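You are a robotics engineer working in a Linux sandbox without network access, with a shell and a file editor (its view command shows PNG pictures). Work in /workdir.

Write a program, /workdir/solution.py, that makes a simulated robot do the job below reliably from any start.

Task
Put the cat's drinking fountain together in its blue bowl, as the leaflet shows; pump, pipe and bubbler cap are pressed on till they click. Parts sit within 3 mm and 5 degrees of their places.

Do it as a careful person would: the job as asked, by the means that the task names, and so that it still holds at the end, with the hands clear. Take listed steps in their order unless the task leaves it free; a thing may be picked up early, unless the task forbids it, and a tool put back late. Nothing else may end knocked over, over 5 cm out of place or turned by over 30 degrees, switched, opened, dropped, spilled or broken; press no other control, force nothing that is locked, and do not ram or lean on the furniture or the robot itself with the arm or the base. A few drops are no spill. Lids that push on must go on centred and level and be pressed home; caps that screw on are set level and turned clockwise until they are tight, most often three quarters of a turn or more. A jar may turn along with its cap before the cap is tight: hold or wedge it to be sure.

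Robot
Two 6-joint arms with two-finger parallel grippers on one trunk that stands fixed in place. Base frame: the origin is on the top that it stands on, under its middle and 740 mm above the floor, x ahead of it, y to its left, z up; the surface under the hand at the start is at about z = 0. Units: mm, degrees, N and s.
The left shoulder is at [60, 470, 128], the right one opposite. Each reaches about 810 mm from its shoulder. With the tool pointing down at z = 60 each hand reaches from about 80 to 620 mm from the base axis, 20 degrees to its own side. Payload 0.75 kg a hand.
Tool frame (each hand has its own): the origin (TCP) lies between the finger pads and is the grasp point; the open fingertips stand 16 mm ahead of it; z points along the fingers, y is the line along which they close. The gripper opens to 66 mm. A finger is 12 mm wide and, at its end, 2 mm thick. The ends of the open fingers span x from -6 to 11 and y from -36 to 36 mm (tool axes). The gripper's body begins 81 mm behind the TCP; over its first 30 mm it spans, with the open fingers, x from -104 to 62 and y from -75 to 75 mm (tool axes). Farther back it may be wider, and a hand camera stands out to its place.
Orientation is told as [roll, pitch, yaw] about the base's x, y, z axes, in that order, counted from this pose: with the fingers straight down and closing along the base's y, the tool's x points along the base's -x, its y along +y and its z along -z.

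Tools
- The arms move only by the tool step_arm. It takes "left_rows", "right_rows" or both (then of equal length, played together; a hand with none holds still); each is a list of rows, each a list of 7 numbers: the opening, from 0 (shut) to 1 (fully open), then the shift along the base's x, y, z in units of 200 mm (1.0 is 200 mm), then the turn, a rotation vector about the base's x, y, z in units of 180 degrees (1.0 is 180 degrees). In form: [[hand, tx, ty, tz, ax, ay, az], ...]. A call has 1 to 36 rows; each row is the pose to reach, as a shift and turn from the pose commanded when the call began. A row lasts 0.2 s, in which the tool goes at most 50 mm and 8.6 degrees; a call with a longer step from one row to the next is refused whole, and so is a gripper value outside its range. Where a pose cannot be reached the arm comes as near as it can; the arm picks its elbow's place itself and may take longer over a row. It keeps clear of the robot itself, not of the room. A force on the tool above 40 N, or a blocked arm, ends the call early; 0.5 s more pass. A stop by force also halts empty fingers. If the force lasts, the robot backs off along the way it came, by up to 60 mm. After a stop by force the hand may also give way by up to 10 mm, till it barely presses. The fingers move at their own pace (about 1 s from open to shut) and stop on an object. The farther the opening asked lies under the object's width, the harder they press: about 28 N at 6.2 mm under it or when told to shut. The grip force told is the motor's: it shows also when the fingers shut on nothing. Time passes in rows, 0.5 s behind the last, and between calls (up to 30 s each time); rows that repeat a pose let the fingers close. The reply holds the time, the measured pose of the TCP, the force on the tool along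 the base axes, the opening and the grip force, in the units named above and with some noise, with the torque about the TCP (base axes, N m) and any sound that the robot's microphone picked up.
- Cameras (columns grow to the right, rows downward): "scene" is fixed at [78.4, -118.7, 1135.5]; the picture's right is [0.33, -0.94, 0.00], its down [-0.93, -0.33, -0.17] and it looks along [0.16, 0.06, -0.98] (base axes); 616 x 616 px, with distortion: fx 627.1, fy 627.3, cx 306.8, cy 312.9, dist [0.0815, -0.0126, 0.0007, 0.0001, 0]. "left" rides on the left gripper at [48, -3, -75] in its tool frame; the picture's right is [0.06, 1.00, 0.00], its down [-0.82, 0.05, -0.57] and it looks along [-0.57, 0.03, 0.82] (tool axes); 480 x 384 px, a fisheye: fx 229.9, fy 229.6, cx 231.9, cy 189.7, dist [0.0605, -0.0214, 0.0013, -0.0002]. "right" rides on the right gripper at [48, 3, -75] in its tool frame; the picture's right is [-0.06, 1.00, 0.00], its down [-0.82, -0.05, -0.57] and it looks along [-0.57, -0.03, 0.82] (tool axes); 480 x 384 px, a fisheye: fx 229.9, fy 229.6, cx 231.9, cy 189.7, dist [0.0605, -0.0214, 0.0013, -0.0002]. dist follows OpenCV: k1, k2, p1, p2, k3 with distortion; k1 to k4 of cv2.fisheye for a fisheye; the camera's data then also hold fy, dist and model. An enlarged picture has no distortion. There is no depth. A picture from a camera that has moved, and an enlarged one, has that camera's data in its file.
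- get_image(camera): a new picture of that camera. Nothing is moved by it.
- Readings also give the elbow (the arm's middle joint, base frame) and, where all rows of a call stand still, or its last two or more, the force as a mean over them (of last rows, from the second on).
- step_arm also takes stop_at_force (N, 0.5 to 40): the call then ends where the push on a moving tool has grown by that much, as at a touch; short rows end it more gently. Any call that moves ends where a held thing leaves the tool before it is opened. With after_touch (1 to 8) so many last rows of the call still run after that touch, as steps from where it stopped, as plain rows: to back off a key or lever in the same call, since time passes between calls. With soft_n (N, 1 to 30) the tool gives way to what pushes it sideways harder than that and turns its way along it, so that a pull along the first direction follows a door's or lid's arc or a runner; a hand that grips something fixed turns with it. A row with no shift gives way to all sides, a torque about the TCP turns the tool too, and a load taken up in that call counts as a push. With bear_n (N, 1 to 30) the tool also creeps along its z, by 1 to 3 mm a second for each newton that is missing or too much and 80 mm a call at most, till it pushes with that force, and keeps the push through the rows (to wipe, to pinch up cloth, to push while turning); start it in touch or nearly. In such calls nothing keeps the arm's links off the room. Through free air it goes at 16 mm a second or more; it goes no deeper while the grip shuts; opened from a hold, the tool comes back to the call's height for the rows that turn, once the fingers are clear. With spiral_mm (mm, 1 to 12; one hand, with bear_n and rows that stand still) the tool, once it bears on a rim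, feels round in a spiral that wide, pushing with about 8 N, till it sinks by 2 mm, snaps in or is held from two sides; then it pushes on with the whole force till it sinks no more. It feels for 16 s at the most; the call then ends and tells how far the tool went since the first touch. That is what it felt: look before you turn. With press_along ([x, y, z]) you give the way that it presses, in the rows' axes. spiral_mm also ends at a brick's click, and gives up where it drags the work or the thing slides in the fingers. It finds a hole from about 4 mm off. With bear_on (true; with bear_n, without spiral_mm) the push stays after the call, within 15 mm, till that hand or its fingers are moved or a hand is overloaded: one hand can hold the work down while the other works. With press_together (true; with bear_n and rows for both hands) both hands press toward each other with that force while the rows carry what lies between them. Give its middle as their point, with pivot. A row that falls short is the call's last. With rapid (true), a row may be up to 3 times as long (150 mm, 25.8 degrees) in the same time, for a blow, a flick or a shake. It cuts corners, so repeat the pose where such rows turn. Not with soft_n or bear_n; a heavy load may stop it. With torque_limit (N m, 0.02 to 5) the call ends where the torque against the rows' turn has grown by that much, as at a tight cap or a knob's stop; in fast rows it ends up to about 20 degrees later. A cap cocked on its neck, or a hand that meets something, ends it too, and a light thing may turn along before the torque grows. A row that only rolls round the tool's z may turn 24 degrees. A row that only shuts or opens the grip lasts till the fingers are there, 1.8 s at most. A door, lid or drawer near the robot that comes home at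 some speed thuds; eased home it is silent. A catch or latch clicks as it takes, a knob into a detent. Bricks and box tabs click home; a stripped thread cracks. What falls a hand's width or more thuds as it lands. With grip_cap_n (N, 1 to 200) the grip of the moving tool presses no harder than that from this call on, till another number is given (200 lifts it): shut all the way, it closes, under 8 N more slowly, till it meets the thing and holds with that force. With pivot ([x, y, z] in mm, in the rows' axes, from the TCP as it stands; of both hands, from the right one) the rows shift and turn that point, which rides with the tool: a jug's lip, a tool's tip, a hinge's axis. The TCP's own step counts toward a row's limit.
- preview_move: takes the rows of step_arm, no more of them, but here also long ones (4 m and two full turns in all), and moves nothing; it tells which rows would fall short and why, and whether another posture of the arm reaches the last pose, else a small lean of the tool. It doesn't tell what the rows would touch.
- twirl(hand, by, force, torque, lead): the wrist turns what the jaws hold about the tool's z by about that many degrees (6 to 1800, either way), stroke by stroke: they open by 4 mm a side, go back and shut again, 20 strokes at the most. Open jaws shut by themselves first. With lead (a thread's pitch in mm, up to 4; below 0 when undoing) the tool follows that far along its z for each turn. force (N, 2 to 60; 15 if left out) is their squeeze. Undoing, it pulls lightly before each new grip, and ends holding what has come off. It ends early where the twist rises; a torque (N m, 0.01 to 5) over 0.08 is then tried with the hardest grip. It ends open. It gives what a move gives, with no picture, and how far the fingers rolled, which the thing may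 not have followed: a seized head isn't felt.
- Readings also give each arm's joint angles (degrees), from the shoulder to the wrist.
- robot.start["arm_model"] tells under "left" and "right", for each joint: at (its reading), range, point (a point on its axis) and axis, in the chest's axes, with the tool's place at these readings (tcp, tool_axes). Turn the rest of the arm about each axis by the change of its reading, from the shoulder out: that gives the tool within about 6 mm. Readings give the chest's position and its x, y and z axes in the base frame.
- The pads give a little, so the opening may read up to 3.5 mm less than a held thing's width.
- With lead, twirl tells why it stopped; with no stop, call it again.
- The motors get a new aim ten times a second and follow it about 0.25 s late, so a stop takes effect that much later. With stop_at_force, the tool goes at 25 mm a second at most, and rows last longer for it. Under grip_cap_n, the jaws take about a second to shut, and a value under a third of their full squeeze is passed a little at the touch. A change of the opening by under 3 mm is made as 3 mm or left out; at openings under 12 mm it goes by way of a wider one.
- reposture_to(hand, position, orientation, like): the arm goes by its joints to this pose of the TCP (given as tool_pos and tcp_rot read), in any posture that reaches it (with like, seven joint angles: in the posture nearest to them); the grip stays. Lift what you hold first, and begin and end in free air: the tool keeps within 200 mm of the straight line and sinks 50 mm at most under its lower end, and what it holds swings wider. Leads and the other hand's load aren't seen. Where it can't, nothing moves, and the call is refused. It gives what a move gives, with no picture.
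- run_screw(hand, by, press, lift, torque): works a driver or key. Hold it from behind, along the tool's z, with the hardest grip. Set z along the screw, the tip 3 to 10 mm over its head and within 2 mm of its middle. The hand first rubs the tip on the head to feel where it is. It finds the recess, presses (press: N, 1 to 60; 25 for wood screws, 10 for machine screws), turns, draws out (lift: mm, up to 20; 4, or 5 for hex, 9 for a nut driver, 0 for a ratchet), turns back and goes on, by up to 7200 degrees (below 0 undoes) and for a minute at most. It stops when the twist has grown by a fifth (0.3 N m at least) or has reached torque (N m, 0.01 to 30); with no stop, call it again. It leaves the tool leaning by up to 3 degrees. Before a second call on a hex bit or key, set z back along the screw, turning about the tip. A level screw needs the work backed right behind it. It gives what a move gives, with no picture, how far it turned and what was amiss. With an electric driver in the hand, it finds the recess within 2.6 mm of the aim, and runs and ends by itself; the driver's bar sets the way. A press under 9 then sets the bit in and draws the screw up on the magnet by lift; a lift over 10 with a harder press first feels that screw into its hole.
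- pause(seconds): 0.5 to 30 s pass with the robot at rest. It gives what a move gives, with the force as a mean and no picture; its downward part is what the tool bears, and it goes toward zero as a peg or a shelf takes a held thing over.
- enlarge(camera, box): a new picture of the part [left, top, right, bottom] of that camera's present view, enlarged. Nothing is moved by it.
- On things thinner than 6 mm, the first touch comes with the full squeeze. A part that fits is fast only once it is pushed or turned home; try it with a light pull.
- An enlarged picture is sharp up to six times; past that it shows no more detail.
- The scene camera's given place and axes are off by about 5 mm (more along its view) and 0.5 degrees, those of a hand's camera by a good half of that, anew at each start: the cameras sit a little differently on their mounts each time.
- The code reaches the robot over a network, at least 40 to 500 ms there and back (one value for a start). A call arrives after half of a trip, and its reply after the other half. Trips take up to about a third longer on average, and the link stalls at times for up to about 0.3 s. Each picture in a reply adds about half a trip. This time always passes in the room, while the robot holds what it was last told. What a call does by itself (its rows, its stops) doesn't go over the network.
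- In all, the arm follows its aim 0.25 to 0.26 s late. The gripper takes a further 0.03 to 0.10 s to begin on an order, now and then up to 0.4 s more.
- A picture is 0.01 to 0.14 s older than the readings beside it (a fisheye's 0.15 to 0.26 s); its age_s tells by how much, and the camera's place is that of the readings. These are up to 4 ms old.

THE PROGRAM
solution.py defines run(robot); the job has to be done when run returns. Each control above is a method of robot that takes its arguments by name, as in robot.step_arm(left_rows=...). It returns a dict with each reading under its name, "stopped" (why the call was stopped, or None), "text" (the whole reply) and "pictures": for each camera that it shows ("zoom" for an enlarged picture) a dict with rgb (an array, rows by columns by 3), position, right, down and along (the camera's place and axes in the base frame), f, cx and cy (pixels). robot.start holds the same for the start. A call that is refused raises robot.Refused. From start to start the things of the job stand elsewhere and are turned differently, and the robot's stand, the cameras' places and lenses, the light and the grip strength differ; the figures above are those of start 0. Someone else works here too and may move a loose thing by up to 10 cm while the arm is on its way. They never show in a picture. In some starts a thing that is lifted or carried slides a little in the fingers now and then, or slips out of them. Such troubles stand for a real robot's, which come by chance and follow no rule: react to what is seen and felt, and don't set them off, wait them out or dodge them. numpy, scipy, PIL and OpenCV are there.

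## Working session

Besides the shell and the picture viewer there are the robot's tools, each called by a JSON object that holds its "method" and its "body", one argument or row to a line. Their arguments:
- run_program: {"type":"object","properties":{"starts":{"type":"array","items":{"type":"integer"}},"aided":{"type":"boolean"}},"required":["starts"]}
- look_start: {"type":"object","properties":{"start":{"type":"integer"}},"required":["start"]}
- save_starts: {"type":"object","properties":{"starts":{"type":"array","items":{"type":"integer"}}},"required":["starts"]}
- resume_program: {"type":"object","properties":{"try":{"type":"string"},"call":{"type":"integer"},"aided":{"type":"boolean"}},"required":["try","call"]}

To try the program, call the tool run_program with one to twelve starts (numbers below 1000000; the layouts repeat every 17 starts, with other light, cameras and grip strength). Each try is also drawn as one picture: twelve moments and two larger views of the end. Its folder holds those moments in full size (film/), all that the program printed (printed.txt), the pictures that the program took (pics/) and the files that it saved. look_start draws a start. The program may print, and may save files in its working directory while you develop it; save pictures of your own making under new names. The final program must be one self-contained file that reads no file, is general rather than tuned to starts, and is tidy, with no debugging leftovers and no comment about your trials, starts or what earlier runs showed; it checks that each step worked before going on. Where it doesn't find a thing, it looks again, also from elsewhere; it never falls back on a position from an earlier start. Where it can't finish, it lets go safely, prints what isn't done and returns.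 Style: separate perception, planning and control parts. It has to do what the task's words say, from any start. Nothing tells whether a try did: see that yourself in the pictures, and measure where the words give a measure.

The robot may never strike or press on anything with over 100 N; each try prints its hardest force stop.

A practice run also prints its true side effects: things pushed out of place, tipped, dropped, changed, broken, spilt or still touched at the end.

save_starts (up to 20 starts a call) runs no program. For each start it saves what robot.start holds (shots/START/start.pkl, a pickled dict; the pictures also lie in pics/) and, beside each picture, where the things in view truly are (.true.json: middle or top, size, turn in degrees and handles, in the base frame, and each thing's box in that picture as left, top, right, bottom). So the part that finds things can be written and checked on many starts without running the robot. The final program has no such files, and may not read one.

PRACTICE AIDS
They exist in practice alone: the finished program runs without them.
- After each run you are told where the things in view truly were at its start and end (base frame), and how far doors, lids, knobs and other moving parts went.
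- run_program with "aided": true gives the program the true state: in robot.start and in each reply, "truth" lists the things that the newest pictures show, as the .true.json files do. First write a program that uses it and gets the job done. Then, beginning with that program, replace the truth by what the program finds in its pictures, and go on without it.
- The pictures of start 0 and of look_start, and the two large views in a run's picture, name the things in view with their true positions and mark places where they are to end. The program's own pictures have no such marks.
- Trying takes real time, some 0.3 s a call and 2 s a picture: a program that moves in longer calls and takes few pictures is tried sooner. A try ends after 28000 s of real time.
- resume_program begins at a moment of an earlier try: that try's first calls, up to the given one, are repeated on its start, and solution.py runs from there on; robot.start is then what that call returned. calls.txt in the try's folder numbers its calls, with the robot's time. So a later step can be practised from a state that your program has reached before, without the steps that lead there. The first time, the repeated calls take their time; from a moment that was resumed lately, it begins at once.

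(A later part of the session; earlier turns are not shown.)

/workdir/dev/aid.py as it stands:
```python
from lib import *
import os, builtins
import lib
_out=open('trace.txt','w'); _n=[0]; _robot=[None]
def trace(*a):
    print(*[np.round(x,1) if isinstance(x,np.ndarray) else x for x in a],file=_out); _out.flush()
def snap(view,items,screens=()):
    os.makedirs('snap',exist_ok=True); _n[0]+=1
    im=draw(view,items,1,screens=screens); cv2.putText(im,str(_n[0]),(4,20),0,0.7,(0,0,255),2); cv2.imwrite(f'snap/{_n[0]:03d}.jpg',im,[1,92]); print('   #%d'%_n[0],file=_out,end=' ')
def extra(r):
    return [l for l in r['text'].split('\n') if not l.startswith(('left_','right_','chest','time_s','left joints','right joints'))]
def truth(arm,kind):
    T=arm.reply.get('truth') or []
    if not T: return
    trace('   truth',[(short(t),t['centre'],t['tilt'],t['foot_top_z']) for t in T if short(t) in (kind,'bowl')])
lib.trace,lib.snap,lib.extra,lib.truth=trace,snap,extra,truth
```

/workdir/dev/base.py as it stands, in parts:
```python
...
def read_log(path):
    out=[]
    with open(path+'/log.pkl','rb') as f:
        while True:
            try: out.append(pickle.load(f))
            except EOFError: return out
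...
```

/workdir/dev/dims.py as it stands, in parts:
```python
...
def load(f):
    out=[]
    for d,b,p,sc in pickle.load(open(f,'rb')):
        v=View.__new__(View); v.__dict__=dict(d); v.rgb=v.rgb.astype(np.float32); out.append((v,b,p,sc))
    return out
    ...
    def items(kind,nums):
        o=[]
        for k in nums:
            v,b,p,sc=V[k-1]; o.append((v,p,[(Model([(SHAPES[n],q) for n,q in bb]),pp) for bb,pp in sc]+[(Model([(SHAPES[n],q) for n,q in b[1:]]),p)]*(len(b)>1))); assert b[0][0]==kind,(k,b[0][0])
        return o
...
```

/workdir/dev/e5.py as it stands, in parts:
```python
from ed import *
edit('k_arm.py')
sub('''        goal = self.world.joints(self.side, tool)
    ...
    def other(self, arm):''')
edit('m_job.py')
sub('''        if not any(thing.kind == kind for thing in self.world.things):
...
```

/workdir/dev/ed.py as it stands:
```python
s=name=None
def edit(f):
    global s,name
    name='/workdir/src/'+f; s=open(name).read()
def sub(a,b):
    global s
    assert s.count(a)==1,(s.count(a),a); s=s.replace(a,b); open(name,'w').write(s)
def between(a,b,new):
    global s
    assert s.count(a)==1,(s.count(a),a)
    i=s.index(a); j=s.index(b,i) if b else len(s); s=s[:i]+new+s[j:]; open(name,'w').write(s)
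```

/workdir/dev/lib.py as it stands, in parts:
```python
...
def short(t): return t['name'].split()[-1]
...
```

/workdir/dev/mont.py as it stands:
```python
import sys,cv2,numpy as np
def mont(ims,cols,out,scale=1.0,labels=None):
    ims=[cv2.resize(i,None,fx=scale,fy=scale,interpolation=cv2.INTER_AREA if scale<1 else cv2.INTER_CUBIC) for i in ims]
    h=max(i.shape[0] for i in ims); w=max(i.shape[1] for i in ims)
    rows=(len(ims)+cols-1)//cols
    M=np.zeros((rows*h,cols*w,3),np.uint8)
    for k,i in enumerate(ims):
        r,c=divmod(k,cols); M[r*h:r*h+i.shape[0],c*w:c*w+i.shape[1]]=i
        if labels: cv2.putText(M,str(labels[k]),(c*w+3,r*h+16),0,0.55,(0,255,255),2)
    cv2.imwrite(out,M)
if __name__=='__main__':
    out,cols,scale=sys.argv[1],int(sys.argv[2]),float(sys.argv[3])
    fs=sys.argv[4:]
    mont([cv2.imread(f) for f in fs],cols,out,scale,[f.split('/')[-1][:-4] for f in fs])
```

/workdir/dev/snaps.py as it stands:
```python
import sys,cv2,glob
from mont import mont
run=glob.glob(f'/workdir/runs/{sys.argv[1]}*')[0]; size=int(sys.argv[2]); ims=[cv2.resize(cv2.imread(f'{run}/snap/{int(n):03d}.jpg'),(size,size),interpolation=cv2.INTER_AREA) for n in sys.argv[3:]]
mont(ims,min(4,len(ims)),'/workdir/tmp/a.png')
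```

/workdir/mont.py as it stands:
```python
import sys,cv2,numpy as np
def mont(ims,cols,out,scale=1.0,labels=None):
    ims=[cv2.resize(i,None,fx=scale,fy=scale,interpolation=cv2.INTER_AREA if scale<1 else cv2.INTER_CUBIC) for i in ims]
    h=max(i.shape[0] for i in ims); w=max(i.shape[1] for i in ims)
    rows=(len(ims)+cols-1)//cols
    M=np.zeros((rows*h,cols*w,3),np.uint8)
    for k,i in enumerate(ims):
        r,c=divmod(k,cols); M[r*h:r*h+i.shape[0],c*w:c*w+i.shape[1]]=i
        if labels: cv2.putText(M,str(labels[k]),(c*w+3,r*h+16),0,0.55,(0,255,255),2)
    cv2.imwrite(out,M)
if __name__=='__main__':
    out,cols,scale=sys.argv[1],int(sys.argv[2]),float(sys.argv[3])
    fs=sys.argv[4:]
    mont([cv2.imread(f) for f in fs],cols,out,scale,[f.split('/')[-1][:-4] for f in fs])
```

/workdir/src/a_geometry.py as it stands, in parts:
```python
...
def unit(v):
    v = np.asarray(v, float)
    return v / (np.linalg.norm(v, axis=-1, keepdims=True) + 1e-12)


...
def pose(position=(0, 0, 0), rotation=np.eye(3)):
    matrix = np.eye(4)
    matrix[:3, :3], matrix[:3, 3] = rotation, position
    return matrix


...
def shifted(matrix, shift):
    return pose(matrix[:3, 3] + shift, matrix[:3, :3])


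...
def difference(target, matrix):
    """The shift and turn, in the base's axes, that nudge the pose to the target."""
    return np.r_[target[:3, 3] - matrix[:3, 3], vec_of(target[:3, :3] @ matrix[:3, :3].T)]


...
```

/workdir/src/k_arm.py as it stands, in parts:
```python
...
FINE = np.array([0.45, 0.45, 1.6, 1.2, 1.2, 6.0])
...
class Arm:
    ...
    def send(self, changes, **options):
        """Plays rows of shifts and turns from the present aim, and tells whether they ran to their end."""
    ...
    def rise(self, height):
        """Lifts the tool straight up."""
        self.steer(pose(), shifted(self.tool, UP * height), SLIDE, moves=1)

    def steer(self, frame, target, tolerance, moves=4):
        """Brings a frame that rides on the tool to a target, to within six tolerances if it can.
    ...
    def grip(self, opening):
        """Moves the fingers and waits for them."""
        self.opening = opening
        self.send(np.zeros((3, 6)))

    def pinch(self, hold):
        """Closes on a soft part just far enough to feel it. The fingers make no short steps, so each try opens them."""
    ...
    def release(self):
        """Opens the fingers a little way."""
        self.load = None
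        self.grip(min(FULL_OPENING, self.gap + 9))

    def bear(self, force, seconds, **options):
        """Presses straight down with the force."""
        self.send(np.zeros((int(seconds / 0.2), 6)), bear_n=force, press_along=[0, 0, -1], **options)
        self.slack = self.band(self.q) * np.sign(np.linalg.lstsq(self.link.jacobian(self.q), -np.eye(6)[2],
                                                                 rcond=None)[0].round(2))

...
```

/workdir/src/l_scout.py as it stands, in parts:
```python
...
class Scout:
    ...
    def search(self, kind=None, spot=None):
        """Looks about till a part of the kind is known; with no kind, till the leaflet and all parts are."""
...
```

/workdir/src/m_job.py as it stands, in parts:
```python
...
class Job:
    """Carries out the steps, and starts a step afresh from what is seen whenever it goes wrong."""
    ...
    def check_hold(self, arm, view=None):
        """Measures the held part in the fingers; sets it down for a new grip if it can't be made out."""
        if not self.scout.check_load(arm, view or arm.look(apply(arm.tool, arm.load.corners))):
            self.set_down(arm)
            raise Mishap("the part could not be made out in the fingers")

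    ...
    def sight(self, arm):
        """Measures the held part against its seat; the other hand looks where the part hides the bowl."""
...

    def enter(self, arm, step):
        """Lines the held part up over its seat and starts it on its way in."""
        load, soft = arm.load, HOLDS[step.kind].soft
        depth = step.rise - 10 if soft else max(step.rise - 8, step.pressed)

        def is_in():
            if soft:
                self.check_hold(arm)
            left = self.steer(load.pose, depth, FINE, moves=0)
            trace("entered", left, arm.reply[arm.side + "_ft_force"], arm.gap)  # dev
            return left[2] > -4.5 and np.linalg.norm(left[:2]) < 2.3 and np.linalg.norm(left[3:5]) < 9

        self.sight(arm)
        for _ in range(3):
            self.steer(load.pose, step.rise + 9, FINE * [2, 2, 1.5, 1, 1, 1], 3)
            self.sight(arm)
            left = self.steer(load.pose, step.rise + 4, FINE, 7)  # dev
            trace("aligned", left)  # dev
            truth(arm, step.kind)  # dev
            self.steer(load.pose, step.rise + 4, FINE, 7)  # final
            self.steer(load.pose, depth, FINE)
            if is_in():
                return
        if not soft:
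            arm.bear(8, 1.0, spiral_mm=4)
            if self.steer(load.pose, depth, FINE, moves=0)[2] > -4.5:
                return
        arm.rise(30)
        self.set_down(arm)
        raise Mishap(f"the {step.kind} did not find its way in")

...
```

```bash
cd /workdir; for d in runs/018_*; do sed -e 's/\[ */[/g; s/  */ /g; s/\. / /g; s/\.\]/]/g' $d/trace.txt | awk -v d=${d: -2} '/===== /{k=$2 " " $3 $4; if(n>1) print s; s=d " " k; n=0} /^aligned/{s=s "\n     al " $2 " " $3 " " $4} /truth/&&al{match($0,/\[[0-9., -]+\], [0-9]+, \[0/); b=substr($0,RSTART,RLENGTH-7); t=$0; sub(/.*80.0\]\), /,"",t); s=s " " b " " substr(t,1,36); al=0} /^aligned/{al=1} /^entered/{n++; s=s " => " $0} END{if(n>1) print s}' | grep -v -A0 '^$' ; done | sed 's/\.0\([],]\)/\1/g; s/entered//' | awk '/^[0-9]/{p=($2!="ring")} p' | cut -c1-170
```

```text
56 sleeve left6
     al [0.1 0.1 1.3 [315, 6, 40] ('sleeve', [315, 6, 59], 0, [4 =>  [-0.3 0.2 -6 -3.5 -1.9 1.1] [-0.4, 0.5, 2.7] 54.3
     al [0.7 0.2 -0.4 [315, 6, 40] ('sleeve', [314, 6, 60], 1, [4 =>  [0 -0.1 -2.8 -1.7 -1 4.1] [-0.7, 0.4, 1.3] 54.9
56 dish right12
     al [-0.6 -0.2 -1.7 [315, 6, 40] ('dish', [316, 7, 147], 2, [13 =>  [-1 -0.6 -5.2 0 -0.1 1.1] [3.5, 6.1, 1.6] 31.1
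     al [0.1 -0.4 -0.6 [315, 6, 40] ('dish', [315, 7, 146], 0, [13 =>  [-0.5 -1 -5.1 0.5 0.1 -3 ] [-1.9, -3.4, 1.6] 31.1
     al [0 -1.1 -1.3 [315, 6, 40] ('dish', [315, 8, 147], 1, [13 =>  [0.7 0.6 -0.3 1.2 -0.8 -3.5] [-2.5, -4.8, -3.3] 31.1
56 cup right12
     al [0.2 -0.2 -0 [315, 6, 40] ('cup', [315, 7, 146], 0, [136 =>  [-0 -1 -4.8 1.2 -0.6 -2.2] [-0.1, -1.9, 4.9] 56.6
     al [0.1 0.4 1.5 [315, 6, 40] ('cup', [315, 6, 144], 1, [134 =>  [0.3 1.1 2.6 2.1 -1.3 -0.7] [-0.6, -1.9, 1.2] 56.6
57 pod right12
     al [0.3 -0.6 0.7 [344, 57, 40] ('pod', [358, 102, 62], 0, [53 =>  [2.1 1.1 0.4 1.6 -0.2 -3.9] [-5, -7.6, 1.1] 38.3
     al [-1.2 -2.3 -0.9 [344, 57, 40] ('pod', [358, 102, 62], 0, [53 =>  [-0.2 -0.5 -0.1 1.5 -0.2 -5.3] [-4.4, -6.7, 1] 38.3
57 dish right24
     al [0.4 -0.3 -1 [344, 57, 40] ('dish', [345, 58, 147], 2, [1 =>  [-1.4 -1.9 -7.3 -0.2 0.5 -1.4] [5, 7.2, 1.9] 31.2
     al [0.8 0 -1.2 [344, 57, 40] ('dish', [344, 57, 147], 1, [1 =>  [-0.6 -0.7 -4.9 -0 0.4 -1 ] [-0.4, -1.2, 2.3] 31.2
     al [-1.2 -0.8 0.3 [344, 57, 40] ('dish', [346, 58, 145], 0, [1 =>  [0 -0.1 0.3 1.3 -0.3 -0.3] [-0.3, -0.6, -0.3] 31.2
58 pump left-6
     al [-0.5 1.4 -0.3 [305, 80, 40] ('pump', [306, 78, 42], 4, [17 =>  [-1.4 2.4 -3 -0.2 -0 -0 ] [3, -5.3, -0.6] 42.9
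     al [-0 0.2 0.4 [305, 80, 40] ('pump', [305, 80, 41], 1, [17 =>  [0.8 0.3 -2 -1.4 -1.5 -1.2] [-0.5, -0.3, 0.8] 42.9
58 sleeve left0
     al [0.1 0.1 -1.8 [305, 80, 40] ('sleeve', [305, 80, 62], 3, [ =>  [-0.7 0.9 -5.6 -4.3 -3.1 -5.6] [2.6, -5.6, 0.1] 55.7
     al [-0.3 -0.4 -0.2 [305, 80, 40] ('sleeve', [306, 80, 58], 1, [ =>  [-0.6 -0.3 -1.6 -1.4 -1.4 -2.5] [-1.2, -0.1, 2.5] 57.4
58 pod right12
     al [-0.5 -0.1 -0.4 [305, 80, 40] ('pod', [380, -52, 9], 0, [0.0 =>  [-1.2 -2.4 -4.9 0.1 0.3 3.4] [3.5, 7.5, 1.9] 38.2
     al [0.1 0.4 -0.9 [305, 80, 40] ('pod', [380, -52, 9], 0, [0.0 =>  [-0.3 -0.6 -2.5 0.7 -0.1 2.8] [-2.7, -4.1, -0.3] 38.2
59 dish right6
     al [0.2 -0.9 -0.4 [337, -42, 40] ('dish', [339, -40, 146], 1, [ =>  [-0.3 -1.7 -6.7 1 -0.5 -0.6] [1.8, 2.8, 4.2] 31.2
     al [-0.2 -0.3 0.9 [337, -42, 40] ('dish', [339, -41, 144], 1, [ =>  [0.2 -0.3 -5.5 1.4 -0.7 0.5] [-2.6, -3.1, 0.7] 31.2
     al [-0.1 0.1 1.2 [337, -42, 40] ('dish', [339, -41, 144], 1, [ =>  [1.2 0.2 3.8 2.1 -0.9 -0.7] [-1.9, -2, -2] 31.2
60 sleeve left0
     al [0.1 -1.4 -0.1 [305, 30, 40] ('sleeve', [305, 32, 60], 1, [ =>  [0.3 -0.1 -6.1 3.6 2.1 1.3] [-0.1, 0.3, 3.3] 55.4
     al [-0.2 0.7 -1.2 [305, 30, 40] ('sleeve', [305, 29, 59], 0, [ =>  [-1.6 0.8 -3 -1.8 -3.1 1.9] [-5.4, 6.8, 1.8] 58.4
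60 pod left0
     al [0.1 -0.4 -0.1 [305, 30, 40] ('pod', [291, -15, 62], 0, [53 =>  [-1.3 1.5 -4.6 -0.4 -1.3 1.3] [-1.5, 1.5, 3.3] 38.2
     al [0.2 -0.5 1.1 [305, 30, 40] ('pod', [352, 40, 70], 1, [61. =>  [-0.2 0 -0.6 -0.6 -1.5 0.9] [-0.8, 1.6, 4] 38.2
61 sleeve left6
     al [-0.1 -0 1 [255, -20, 40] ('sleeve', [255, -19, 60], 1,  =>  [-0.7 -0.4 -7 2.3 -0.4 2.8] [0, 0.9, 4.3] 53.9
     al [-0.4 0.3 -0.2 [255, -20, 40] ('sleeve', [255, -20, 59], 1,  =>  [0.3 0.3 2.2 -2.1 -1.4 0.7] [-2.8, 5.5, 0.2] 58.0
62 dish right18
     al [0.3 0.8 2.2 [248, 80, 40] ('dish', [248, 79, 143], 2, [1 =>  [-0.4 -1.3 -6.2 1.2 -0 -0.6] [0.5, 0.3, -0.4] 31.0
     al [1.4 0.5 -0.5 [248, 80, 40] ('dish', [248, 79, 146], 0, [1 =>  [-0.1 0.7 -3 0.6 0.1 0.2] [0.2, 0, 0.2] 31.0
64 sleeve left6
     al [0.4 -0.3 0.8 [360, -11, 40] ('sleeve', [360, -11, 59], 1,  =>  [-0.2 0 -4.7 -3.4 0.2 0.2] [-0.2, 0.7, 2.2] 57.0
     al [0.5 0.3 1.5 [360, -11, 40] ('sleeve', [360, -12, 57], 1,  =>  [1.1 -1.4 2.5 -0.8 0.2 -1 ] [-3, 4.4, -0.4] 58.2
64 pipe left-75
     al [0.3 -0.2 0.8 [360, -11, 40] ('pipe', [360, -12, 103], 0, [ =>  [-0.7 0.4 -6.7 0.8 0.1 1.6] [-1.3, 2.6, 5.8] 16.6
     al [0.2 -0.1 -1.4 [360, -11, 40] ('pipe', [360, -12, 105], 0, [ =>  [-0.2 0.1 0.1 0.2 -0.5 1.3] [-0.3, -0.3, 1.1] 16.6
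64 dish right12
     al [-0.4 -0.2 -1.1 [361, -11, 40] ('dish', [362, -11, 147], 1, [ =>  [-0.4 -0.9 -5.7 1.4 -0.8 2.2] [-4.4, -6.5, 2.8] 31.4
     al [0.3 0.4 0.6 [361, -11, 40] ('dish', [362, -12, 145], 2, [ =>  [1.2 -0.1 0.1 0.8 -0.2 1.6] [5.4, 8.3, -0.1] 31.4
64 cap right-12
     al [0.1 -0.1 0.9 [361, -11, 40] ('cap', [361, -11, 146], 1, [1 =>  [-0.4 -1.1 -4.8 0.5 -1 1.6] [1.1, 0.5, 1.3] 30.7
     al [-0.2 0.3 -1.3 [361, -11, 40] ('cap', [362, -12, 149], 1, [1 =>  [0 0.3 -1.3 1 -1.2 2 ] [-2, -1.1, 1.2] 30.7
65 dish right24
     al [0 -1.3 -1.6 [305, 80, 40] ('dish', [307, 82, 147], 1, [1 =>  [2.2 1 2.8 2.7 -1 1 ] [-4.1, -7.7, -3.3] 31.3
     al [0.6 -0.1 -0.8 [305, 80, 40] ('dish', [306, 81, 147], 1, [1 =>  [0.8 0.1 -3.6 2.2 -0.8 3.4] [-1.2, -3.2, -0.9] 31.3
65 cup right24
     al [-0.2 0.1 0.1 [305, 80, 40] ('cup', [305, 81, 146], 1, [13 =>  [-0.8 -0.7 -4.5 0.9 -0.8 1.5] [-0.3, 0.7, 5.6] 56.8
     al [0.4 -0 -1.2 [305, 80, 40] ('cup', [305, 81, 147], 2, [13 =>  [0.9 -0.2 0.5 1 -0.2 -1.1] [4.1, 8.5, 0.3] 56.8
67 pod right6
     al [-1.4 -1.5 0.2 [319, 40, 40] ('pod', [287, 9, 71], 2, [62.0 =>  [-0.7 -2.3 -4.6 0.4 0.4 0.6] [3.8, 7.5, 1.3] 38.3
     al [-0.1 0.4 -0.2 [319, 40, 40] ('pod', [306, 86, 62], 0, [53. =>  [-0.6 -1.1 -2.9 0.3 0.6 2 ] [-1.6, -3, 1.9] 38.3
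67 cup right18
     al [0.1 0.2 1 [319, 40, 40] ('cup', [319, 41, 145], 1, [13 =>  [-0.3 -0.5 -4.9 1.6 -0.7 -1 ] [-0.5, -2.3, 4.6] 56.8
     al [0.2 0.4 -0.1 [319, 40, 40] ('cup', [319, 41, 146], 2, [13 =>  [-0.5 0.1 2.3 2.7 -1.3 -1.7] [-3.8, -7.3, -2.1] 56.8
```

```bash
cd /workdir/dev; python - <<'E'
from lib import *
L=read_log('/workdir/runs/018_start60')
for i,e in enumerate(L):
    t=e[2].get('time_s') or 0
    if e[0]=='step_arm' and 'left_rows' in e[1] and (96<t<106 or 126<t<136 or 154<t<163):
        r=e[1]['left_rows']; print(i,t,len(r),'%.1f'%(r[-1][0]*66),e[2]['left_tool_pos'],e[2]['left_finger_gap'],e[2]['left_gripper_force'],str(e[2]['stopped'])[:70],e[2].get('heard'))
    elif e[0]=='enlarge' and 60<i<115: print('   ',i,[(x['centre'],x['tilt']) for x in e[2]['truth'] if short(x)=='sleeve'])
E
grep -h -B0 "^gap" ../runs/01[5-8]*/trace.txt | awk '$2>50 && $2<58 && $3<10 {printf "%s/%s ",$2,$3}'; python snaps.py 018_start60 380 66 67 80 89
```

```text
    61 [([100.0, 93.0, 13.0], 0)]
62 97.8 2 66.0 [92.6, 83.1, 29.3] 65.7 0.1 None None
63 99.1 3 56.8 [91.9, 82.8, 28.9] 55.6 0.6 stopped in row 3 (left hand): the held thing left the tool; the comman None
64 100.7 3 63.0 [92.0, 82.8, 28.9] 62.6 0.0 None None
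65 102.3 3 55.9 [92.0, 82.7, 29.0] 55.9 0.9 stopped in row 3 (left hand): the held thing left the tool; the comman None
66 104.0 3 63.0 [92.0, 82.7, 29.0] 63.0 0.0 None None
67 105.2 3 55.0 [92.0, 82.7, 29.1] 50.8 1.6 stopped in row 2 (left hand): the held thing left the tool; the comman None
    69 [([97.0, 93.0, 13.0], 0)]
    76 [([97.0, 93.0, 13.0], 0)]
78 126.6 13 66.0 [91.2, 84.8, 81.4] 64.5 0.1 None None
    79 [([97.0, 93.0, 13.0], 0)]
80 128.9 5 66.0 [90.0, 82.7, 44.8] 64.5 0.0 None None
    81 [([97.0, 93.0, 13.0], 0)]
82 130.7 2 66.0 [88.9, 83.6, 28.8] 64.5 0.1 None None
83 131.7 1 66.0 [89.4, 83.1, 28.7] 64.5 0.1 None None
84 133.2 3 56.8 [89.4, 83.1, 29.0] 56.7 0.2 None None
85 134.8 3 63.0 [88.2, 83.2, 29.2] 62.8 0.0 None None
    88 [([97.0, 95.0, 13.0], 0)]
    94 [([97.0, 95.0, 13.0], 0)]
    96 [([97.0, 95.0, 13.0], 0)]
    98 [([97.0, 95.0, 13.0], 0)]
99 155.3 2 66.0 [89.8, 84.7, 31.4] 64.5 0.2 None None
100 156.2 1 66.0 [89.7, 86.8, 28.0] 64.5 0.1 None None
101 157.2 1 66.0 [89.9, 85.1, 28.0] 64.5 0.1 None None
102 158.2 1 66.0 [89.9, 85.0, 29.2] 64.5 0.1 None None
103 160.1 3 56.8 [89.9, 84.8, 30.1] 56.7 0.7 stopped in row 3 (left hand): the held thing left the tool; the comman None
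104 161.7 3 63.0 [89.9, 84.7, 30.2] 62.8 0.2 None None
    107 [([98.0, 95.0, 66.0], 0)]
    110 [([307.0, 28.0, 83.0], 1)]
    112 [([304.0, 31.0, 64.0], 1)]
56.2/1.0 54.4/1.2 55.2/1.1 54.8/1.3 55.6/1.5 53.1/1.6 55.2/0.8 55.9/1.3 54.0/1.0 56.1/1.2 56.2/1.3 55.9/1.7 55.9/1.6 55.6/1.2 54.0/0.7 55.0/1.4 54.9/1.5 55.0/1.1 50.8/1.6 55.2/1.5 55.2/1.1 53.9/1.5 55.1/1.1 55.4/1.3 55.4/0.1 55.1/1.1 55.8/1.0 
```

View /workdir/tmp/a.png

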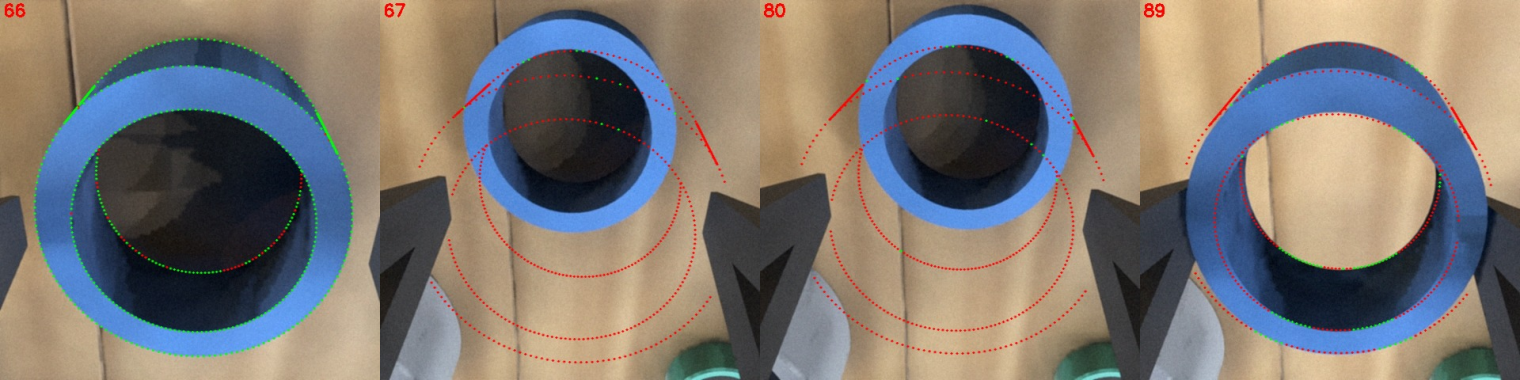

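```bash
cd /workdir/dev; cat replay.py; sed -n 55,85p base.py; head -5 ../runs/018_start65/calls.txt | cut -c1-200; du -sh ../runs; df -h /workdir | tail -1
```

```text
import os,sys; sys.path.insert(0,'/workdir/dev'); os.chdir('/workdir/tmp/rp')
from aid import *
import aid,copy
class Replay:
    def __init__(s,run): s.L=read_log('/workdir/runs/'+run); s.start=s.L[0][2]; s.i=0
    def __getattr__(s,n):
        def call(**k):
            s.i+=1; m,kk,r=s.L[s.i]; assert m==n,(s.i,m,n); return r
        return call
if __name__=='__main__':
    V=[]
    def keep(view,items,screens=()): V.append((copy.copy(view),list(items[0][0].bodies),items[0][1],[(Model(m.bodies),p) for m,p in screens]))
    lib.snap=keep
    job=Job(Replay(sys.argv[1])); aided_survey(job)
    for step in STEPS: job.fit(step)
    names={id(v):k for k,v in SHAPES.items()}
    out=[]
    for v,b,p,sc in V:
        v.rgb=v.rgb.astype(np.uint8); out.append((v.__dict__,[(names[id(s)],q) for s,q in b],p,[([(names[id(s)],q) for s,q in m.bodies],pp) for m,pp in sc]))
    pickle.dump(out,open('/workdir/dev/views009.pkl','wb')); print(len(out))
    w=p-R[:,2]*L3-SH[side]; d=np.linalg.norm(w)
    if d>L1+L2-0.5 or d<20: return None
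    q0=np.degrees(np.arctan2(w[1],w[0])); t=np.degrees(np.arctan2(np.hypot(w[0],w[1]),w[2]))
    a=np.degrees(np.arccos((L1*L1+d*d-L2*L2)/(2*L1*d))); b=np.degrees(np.arccos((L2*L2+d*d-L1*L1)/(2*L2*d)))
    q1=t-a-BEND; q2=t+b-q1; M=(rz(q0)@ry(t+b)).T@R
    q4=np.degrees(np.arccos(np.clip(M[2,2],-1,1))); q3=np.degrees(np.arctan2(M[1,2],M[0,2])); q5=np.degrees(np.arctan2(M[2,1],-M[2,0]))
    return np.array([q0,q1,q2,q3,q4,q5])
def jac(side,q):
    p,E,o,a=fk(side,q,True)
    return np.vstack([np.cross(a,p-o).T/1000,a.T])
class Log:
    def __init__(s,robot): s.robot=robot; s.start=robot.start; s.Refused=robot.Refused; s.f=open('log.pkl','wb'); pickle.dump(('start',{},robot.start),s.f)
    def __getattr__(s,n):
        def call(**k):
            r=getattr(s.robot,n)(**k); pickle.dump((n,k,dict(r)),s.f); s.f.flush(); return r
        return call
def read_log(path):
    out=[]
    with open(path+'/log.pkl','rb') as f:
        while True:
            try: out.append(pickle.load(f))
            except EOFError: return out
def plots(sets,cols,out,w=300,h=240):
    from mont import mont
    ims=[]
    for name,x,y in sets:
        im=np.full((h,w,3),255,np.uint8); x=np.asarray(x,float); y=np.asarray(y,float)
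        X=lambda v:(20+(v-x.min())/(np.ptp(x)+1e-9)*(w-30)); Y=lambda v:(h-20-(v-y.min())/(np.ptp(y)+1e-9)*(h-45))
        cv2.line(im,(0,int(Y(0))),(w,int(Y(0))),(200,200,200)); cv2.line(im,(int(X(0)),0),(int(X(0)),h),(200,200,200))
        for a,b in zip(x,y): cv2.circle(im,(int(X(a)),int(Y(b))),2,(180,0,0),-1)
        cv2.putText(im,f'{name} y {y.min():.2f}..{y.max():.2f}',(2,12),0,0.42,(0,0,0)); cv2.putText(im,f'x {x.min():.2f}..{x.max():.2f}',(2,h-4),0,0.42,(0,0,0))
1 3.6 s step_arm
2 6.8 s step_arm
3 9.9 s step_arm
4 10.1 s get_image
5 10.7 s enlarge
4.6G	../runs
/dev/vda        252G  6.3G   75G   8% /
```

```bash
cd /workdir/dev; cat > e6.py <<'E'
from ed import *
edit('k_arm.py')
sub('''        self.opening = opening
        self.send(np.zeros((3, 6)))
''','''        self.opening = opening
        if not self.send(np.zeros((3, 6))):
            self.send(np.zeros((3, 6)))
''')
edit('m_job.py')
between('''        def is_in():''','''        if not soft:
            arm.bear(8''','''        self.sight(arm)
        for _ in range(3):
            self.steer(load.pose, step.rise + 9, FINE * [2, 2, 1.5, 1, 1, 1], 3)
            self.sight(arm)
            left = self.steer(load.pose, step.rise + 4, FINE, 7)  # dev
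            trace("aligned", left)  # dev
            truth(arm, step.kind)  # dev
            self.steer(load.pose, step.rise + 4, FINE, 7)  # final
            self.steer(load.pose, depth, FINE)
            if soft:
                self.check_hold(arm)
            elif self.shortfall(depth)[2] > 3.5:
                self.steer(load.pose, depth, FINE)
            short = self.shortfall(depth)
            trace("entered", -short, arm.reply[arm.side + "_ft_force"], arm.gap)  # dev
            if short[2] < 4.5 and np.linalg.norm(short[:2]) < 3.2 and np.linalg.norm(short[3:5]) < 13:
                return
''')
sub('''            if self.steer(load.pose, depth, FINE, moves=0)[2] > -4.5:''','''            if self.shortfall(depth)[2] < 4.5:''')
sub('''    def enter(self''','''    def shortfall(self, height):
        """How far the held part is from a height over its seat: three shifts and three turns."""
        arm, seat = self.delivery
        return difference(arm.tool @ arm.load.pose, shifted(self.fountain.pose @ seat, UP * height))

    def enter(self''')
E
python e6.py; cat > sol_fault.py <<'E'
import sys; sys.path.insert(0,'/workdir/dev')
from aid import *
import traceback
OFF={'pump':3,'sleeve':3,'pipe':0,'tray':1.5,'pod':3,'dish':1.5,'ring':1.8,'cup':2.5,'cap':0}
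class Faulty(Job):
    done=[]
    def enter(self,arm,step):
        if any(step is s for s in self.done): return Job.enter(self,arm,step)
        self.done.append(step); load=arm.load
        rng=np.random.default_rng(int(arm.reply['time_s']*10))
        if OFF[step.kind]==0: Job.enter(self,arm,step)
        else:
            self.sight(arm); self.steer(load.pose,step.rise+9,FINE*2,3); self.sight(arm)
            off=unit([*rng.normal(size=2),0])*OFF[step.kind]; T=shifted(self.fountain.pose@self.delivery[1],off)
            arm.steer(load.pose,shifted(T,UP*(step.rise+4)),FINE,5); arm.steer(load.pose,shifted(T,UP*(step.rise-(8 if step.kind=='ring' else 2))),FINE,2)
        trace('FAULT',step.kind); arm.release(); arm.rise(step.rise+25); raise Injected
    def insert(self,arm,step):
        try: Job.insert(self,arm,step)
        except Injected: pass
class Injected(Exception): pass
def run(robot):
    try: Faulty(Log(robot)).run()
    except Exception: print(traceback.format_exc()[-900:])
E
cp sol_fault.py ../solution.py; rm -rf ../runs/00[1-9]*/pics ../runs/01[0-3]*/pics
```

```text
(no output)
```

{"method": "run_program", "body": {
  "starts": [55,57,61,62],
  "aided": true
}}

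```text
start 55: the program ran to its end; ended at 293 s after 186 calls; force stops 0; side effects: none; picture: runs/019_start55/film.png
truly, at the start (base frame, mm): fountain bowl middle [305.0, 30.0, 40.0], turned -90.0 degrees; foam sleeve middle [378.0, 217.0, 13.0], turned -137.0 degrees; filter tray middle [248.0, 369.0, 12.0], turned -100.0 degrees; filter pod middle [260.0, -109.0, 9.0], turned 90.0 degrees; filter pod middle [134.0, 58.0, 9.0], turned 15.0 degrees; filter pod middle [369.0, -136.0, 9.0], turned -140.0 degrees; drinking dish middle [353.0, -378.0, 10.0], turned -105.0 degrees; seal ring middle [234.0, 183.0, 5.0], turned -105.0 degrees; spill cup middle [454.0, -180.0, 10.0], turned -70.0 degrees; water pump middle [151.0, 177.0, 24.0], turned -136.0 degrees; riser pipe middle [492.0, 419.0, 11.0], turned -69.0 degrees; bubbler cap middle [567.0, -205.0, 12.0], turned -39.0 degrees; leaflet middle [573.0, 100.0, 133.0], turned -91.0 degrees
truly, at the end (base frame, mm): fountain bowl middle [305.0, 30.0, 40.0], turned -90.0 degrees; foam sleeve middle [300.0, 23.0, 44.0], turned -158.0 degrees; filter tray middle [248.0, 369.0, 12.0], turned -100.0 degrees; filter pod middle [260.0, -109.0, 9.0], turned 90.0 degrees; filter pod middle [134.0, 58.0, 9.0], turned 15.0 degrees; filter pod middle [369.0, -136.0, 9.0], turned -140.0 degrees; drinking dish middle [353.0, -378.0, 10.0], turned -105.0 degrees; seal ring middle [234.0, 183.0, 5.0], turned -105.0 degrees; spill cup middle [454.0, -180.0, 10.0], turned -70.0 degrees; water pump middle [305.0, 30.0, 32.0], turned -121.0 degrees; riser pipe middle [492.0, 419.0, 11.0], turned -69.0 degrees; bubbler cap middle [567.0, -205.0, 12.0], turned -39.0 degrees
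The pump is not home yet.
Looking again: the sleeve is not at its place.
Stopping: the sleeve is nowhere to be seen. Not done: sleeve, pipe, tray, pod, pod, pod, dish, ring, cup, cap.

start 57: the program ran to its end; ended at 279 s after 179 calls; force stops 0; side effects: none; picture: runs/019_start57/film.png
truly, at the start (base frame, mm): fountain bowl middle [344.0, 57.0, 40.0], turned -79.0 degrees; foam sleeve middle [284.0, 214.0, 13.0], turned -7.0 degrees; filter tray middle [233.0, 459.0, 12.0], turned -32.0 degrees; filter pod middle [182.0, 5.0, 9.0], turned 145.0 degrees; filter pod middle [149.0, -120.0, 9.0], turned 163.0 degrees; filter pod middle [397.0, -99.0, 9.0], turned -67.0 degrees; drinking dish middle [257.0, -345.0, 10.0], turned 138.0 degrees; seal ring middle [490.0, 354.0, 5.0], turned 27.0 degrees; spill cup middle [495.0, -263.0, 10.0], turned 30.0 degrees; water pump middle [95.0, 134.0, 24.0], turned -60.0 degrees; riser pipe middle [406.0, 368.0, 11.0], turned -110.0 degrees; bubbler cap middle [586.0, -241.0, 12.0], turned -73.0 degrees; leaflet middle [622.0, 20.0, 133.0], turned -88.0 degrees
truly, at the end (base frame, mm): fountain bowl middle [344.0, 57.0, 40.0], turned -79.0 degrees; foam sleeve middle [352.0, 55.0, 44.0], turned -14.0 degrees; filter tray middle [233.0, 459.0, 12.0], turned -32.0 degrees; filter pod middle [182.0, 5.0, 9.0], turned 145.0 degrees; filter pod middle [149.0, -120.0, 9.0], turned 163.0 degrees; filter pod middle [397.0, -99.0, 9.0], turned -67.0 degrees; drinking dish middle [257.0, -345.0, 10.0], turned 138.0 degrees; seal ring middle [490.0, 354.0, 5.0], turned 27.0 degrees; spill cup middle [495.0, -263.0, 10.0], turned 30.0 degrees; water pump middle [344.0, 57.0, 32.0], turned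 -16.0 degrees; riser pipe middle [406.0, 368.0, 11.0], turned -110.0 degrees; bubbler cap middle [586.0, -241.0, 12.0], turned -73.0 degrees
The pump is not home yet.
Looking again: the sleeve is not at its place.
Stopping: the sleeve is nowhere to be seen. Not done: sleeve, pipe, tray, pod, pod, pod, dish, ring, cup, cap.

start 61: the program ran to its end; ended at 316 s after 197 calls; force stops 0; side effects: none; picture: runs/019_start61/film.png
truly, at the start (base frame, mm): fountain bowl middle [255.0, -20.0, 40.0], turned -90.0 degrees; foam sleeve middle [95.0, 78.0, 13.0], turned 167.0 degrees; filter tray middle [206.0, 298.0, 12.0], turned -115.0 degrees; filter pod middle [124.0, -183.0, 9.0], turned 42.0 degrees; filter pod middle [340.0, 131.0, 9.0], turned -2.0 degrees; filter pod middle [111.0, -57.0, 9.0], turned -154.0 degrees; drinking dish middle [226.0, -383.0, 10.0], turned 179.0 degrees; seal ring middle [382.0, -23.0, 5.0], turned 42.0 degrees; spill cup middle [395.0, -427.0, 10.0], turned 100.0 degrees; water pump middle [463.0, 351.0, 24.0], turned -50.0 degrees; riser pipe middle [219.0, 135.0, 11.0], turned 27.0 degrees; bubbler cap middle [238.0, -239.0, 12.0], turned 16.0 degrees; leaflet middle [543.0, 18.0, 133.0], turned -89.0 degrees
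truly, at the end (base frame, mm): fountain bowl middle [255.0, -20.0, 40.0], turned -90.0 degrees; foam sleeve middle [258.0, -14.0, 44.0], turned -154.0 degrees; filter tray middle [206.0, 298.0, 12.0], turned -115.0 degrees; filter pod middle [124.0, -183.0, 9.0], turned 42.0 degrees; filter pod middle [340.0, 131.0, 9.0], turned -2.0 degrees; filter pod middle [111.0, -57.0, 9.0], turned -154.0 degrees; drinking dish middle [226.0, -383.0, 10.0], turned 179.0 degrees; seal ring middle [382.0, -23.0, 5.0], turned 42.0 degrees; spill cup middle [395.0, -427.0, 10.0], turned 100.0 degrees; water pump middle [255.0, -20.0, 32.0], turned -144.0 degrees; riser pipe middle [219.0, 135.0, 11.0], turned 27.0 degrees; bubbler cap middle [238.0, -239.0, 12.0], turned 16.0 degrees
The pump is not home yet.
Looking again: the sleeve is not at its place.
Stopping: the sleeve is nowhere to be seen. Not done: sleeve, pipe, tray, pod, pod, pod, dish, ring, cup, cap.

start 62: the program ran to its end; ended at 734 s after 482 calls; force stops 0; side effects: none; picture: runs/019_start62/film.png
truly, at the start (base frame, mm): fountain bowl middle [248.0, 80.0, 40.0], turned -90.0 degrees; foam sleeve middle [52.0, 156.0, 13.0], turned 2.0 degrees; filter tray middle [313.0, 422.0, 12.0], turned -103.0 degrees; filter pod middle [100.0, 58.0, 9.0], turned -88.0 degrees; filter pod middle [267.0, -61.0, 9.0], turned -20.0 degrees; filter pod middle [529.0, -201.0, 9.0], turned -45.0 degrees; drinking dish middle [133.0, -230.0, 10.0], turned 134.0 degrees; seal ring middle [303.0, 248.0, 5.0], turned 124.0 degrees; spill cup middle [382.0, -175.0, 10.0], turned -82.0 degrees; water pump middle [185.0, 223.0, 24.0], turned 135.0 degrees; riser pipe middle [404.0, 101.0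, 11.0], turned 105.0 degrees; bubbler cap middle [453.0, -195.0, 12.0], turned 22.0 degrees; leaflet middle [553.0, 73.0, 133.0], turned -92.0 degrees
truly, at the end (base frame, mm): fountain bowl middle [248.0, 80.0, 40.0], turned -90.0 degrees; drinking dish middle [249.0, 80.0, 85.0], turned 89.0 degrees; seal ring middle [250.0, 81.0, 130.0], turned 99.0 degrees; spill cup middle [382.0, -175.0, 10.0], turned -82.0 degrees; riser pipe middle [248.0, 80.0, 87.0], turned -146.0 degrees; bubbler cap middle [453.0, -195.0, 12.0], turned 22.0 degrees
The pump is not home yet.
The sleeve is not home yet.
The pipe is not home yet.
The pod is not home yet.
The pod is not home yet.
Looking again: the ring is not at its place.
Stopping: the ring is nowhere to be seen. Not done: ring, cup, cap.
```

```bash
cd /workdir/dev; for r in 55 57 61 62; do grep -E 'FAULT|inspect|MISHAP|=====' -A1 ../runs/019_start$r/trace.txt | grep -E 'inspect|truth|MISHAP' | sed -e 's/\[ */[/g; s/  */ /g; s/\. / /g; s/\.\]/]/g; s/\.0\([],]\)/\1/g' -e "s/('bowl'[^)]*), //" | paste - - | cut -c1-200 | grep -v "'0.[5-9][0-9]', '0...', '0...'.*, 0, \[[0-9, ]*\])\]$" ; echo; done
```

```text
 #75 inspect ['0.28', '0.30', '0.36'] 176 [1.1 1.7 23.1 -10.2 -13.8 -0.1]	 truth [('sleeve', [300, 23, 44], 32, [12, 76])]
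MISHAP ('the sleeve is not at its place', array([303.93, 30.26, 0.01]))	

 #83 inspect ['0.39', '0.35', '0.38'] 150 [-0.3 0.6 0.4 -1.5 -1.1 0 ]	 truth [('sleeve', [352, 55, 44], 31, [17, 71])]
MISHAP ('the sleeve is not at its place', array([345.45, 59.27, 0.12]))	

 #61 inspect ['0.59', '0.61', '0.76'] 199 [-0.4 -3.1 3.5 -7.8 0.2 0 ]	 truth [('pump', [255, -20, 35], 8, [7, 62])]
 #79 inspect ['0.33', '0.41', '0.33'] 154 [1 0.9 4.9 -2.7 2.9 0 ]	 truth [('sleeve', [258, -14, 44], 28, [14, 75])]
MISHAP ('the sleeve is not at its place', array([257.22, -18.14, 0.11]))	

 #78 inspect ['0.28', '0.34', '0.86'] 164 [-0.2 0.2 18.6 9.4 20 0 ]	 truth [('sleeve', [253, 78, 45], 22, [17, 72])]
 #121 inspect ['0.41', '0.65', '0.73'] 219 [2.2 -2.5 2.9 -6.2 -6.1 0 ]	 truth [('pod', [100, 58, 9], 0, [0, 17]), ('pod', [225, 38, 64], 8, [52, 77]), ('pod', [529, -201, 9], 0, [0, 17])]
 #177 inspect ['0.32', '0.27', '0.38'] 130 [0 0.2 -1.1 -0 -0 0 ]	 truth [('ring', [250, 81, 130], 26, [116, 144])]
MISHAP ('the ring is not at its place', array([248.66, 81.72, -0.06]))	
```

```bash
cd /workdir/dev; python - <<'E'
import cv2
from mont import mont
ims=[cv2.resize(cv2.imread(f'../runs/019_start{r}/snap/{n:03d}.jpg'),(400,400),interpolation=cv2.INTER_AREA) for r,n in ((55,75),(57,83),(61,79),(62,177))]
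mont(ims,4,'../tmp/a.png')
E
```

```text
(no output)
```

View /workdir/tmp/a.png

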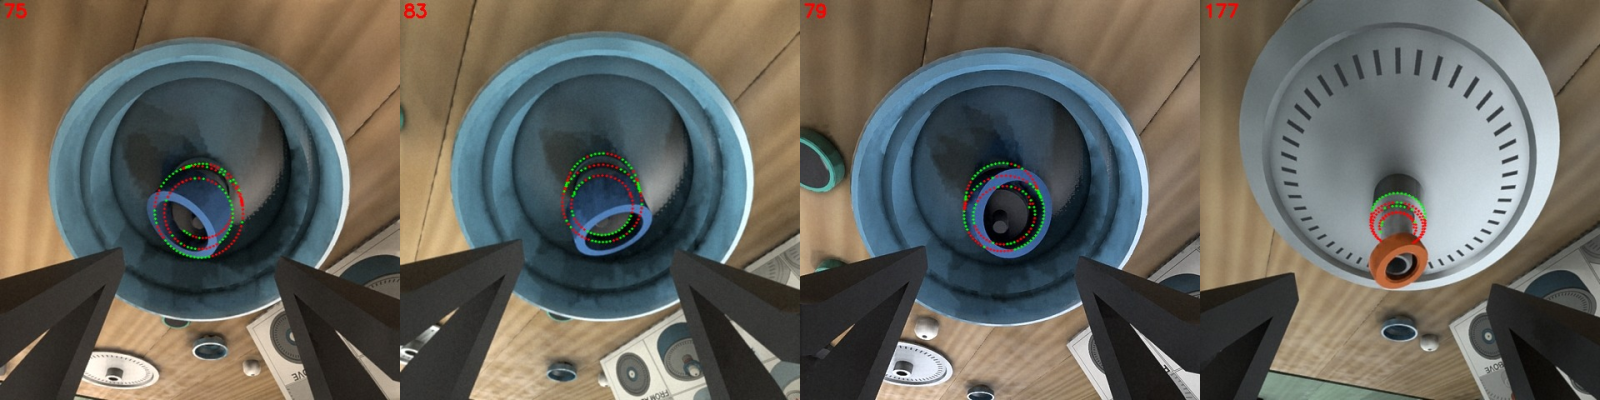

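```bash
cd /workdir/dev; python - <<'E'
import glob,re,collections,numpy as np
D=collections.defaultdict(list)
for d in sorted(glob.glob('/workdir/runs/01[568]_*')):
    for l in open(d+'/trace.txt'):
        if l.startswith('====='): k=l.split()[1]
        m=re.search(r"inspect \['(.*?)', '(.*?)', '(.*?)'\] (\d+) \[(.*?)\]",l)
        if m:
            v=np.array(m.group(5).split(),float); D[k].append((float(m.group(1)),np.linalg.norm(v[:3]),np.linalg.norm(v[3:5]),int(m.group(4))))
for k,v in D.items():
    v=np.array(v); print(k,len(v),'support',np.sort(v[:,0])[:4],np.median(v[:,0]),'off',np.sort(v[:,1])[-3:].round(1),'tilt',np.sort(v[:,2])[-3:].round(1),'n',v[:,3].min())
E
```

```text
pump 24 support [0.58 0.63 0.64 0.67] 0.705 off [1.2 1.2 1.3] tilt [0.2 0.3 0.3] n 188.0
sleeve 24 support [0.72 0.76 0.77 0.78] 0.86 off [0.9 0.9 0.9] tilt [0.4 0.6 0.6] n 146.0
pipe 23 support [0.66 0.74 0.75 0.77] 0.82 off [1.8 1.9 2. ] tilt [0.3 0.3 0.4] n 148.0
tray 23 support [0.51 0.53 0.54 0.58] 0.66 off [0.3 0.4 0.5] tilt [0.3 0.3 0.3] n 1139.0
pod 69 support [0.63 0.64 0.67 0.67] 0.78 off [1.1 1.2 1.2] tilt [0.6 0.6 0.7] n 47.0
dish 22 support [0.72 0.73 0.74 0.74] 0.77 off [0.5 0.5 0.6] tilt [0.2 0.2 0.2] n 581.0
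ring 22 support [0.3  0.55 0.57 0.6 ] 0.68 off [ 1.3  1.4 32.9] tilt [0.3 0.3 3.3] n 123.0
cup 21 support [0.68 0.7  0.71 0.72] 0.77 off [0.9 1.2 1.3] tilt [0.3 0.3 0.3] n 287.0
cap 21 support [0.82 0.84 0.86 0.86] 0.88 off [1.5 1.5 1.5] tilt [0.3 0.3 0.3] n 102.0
```

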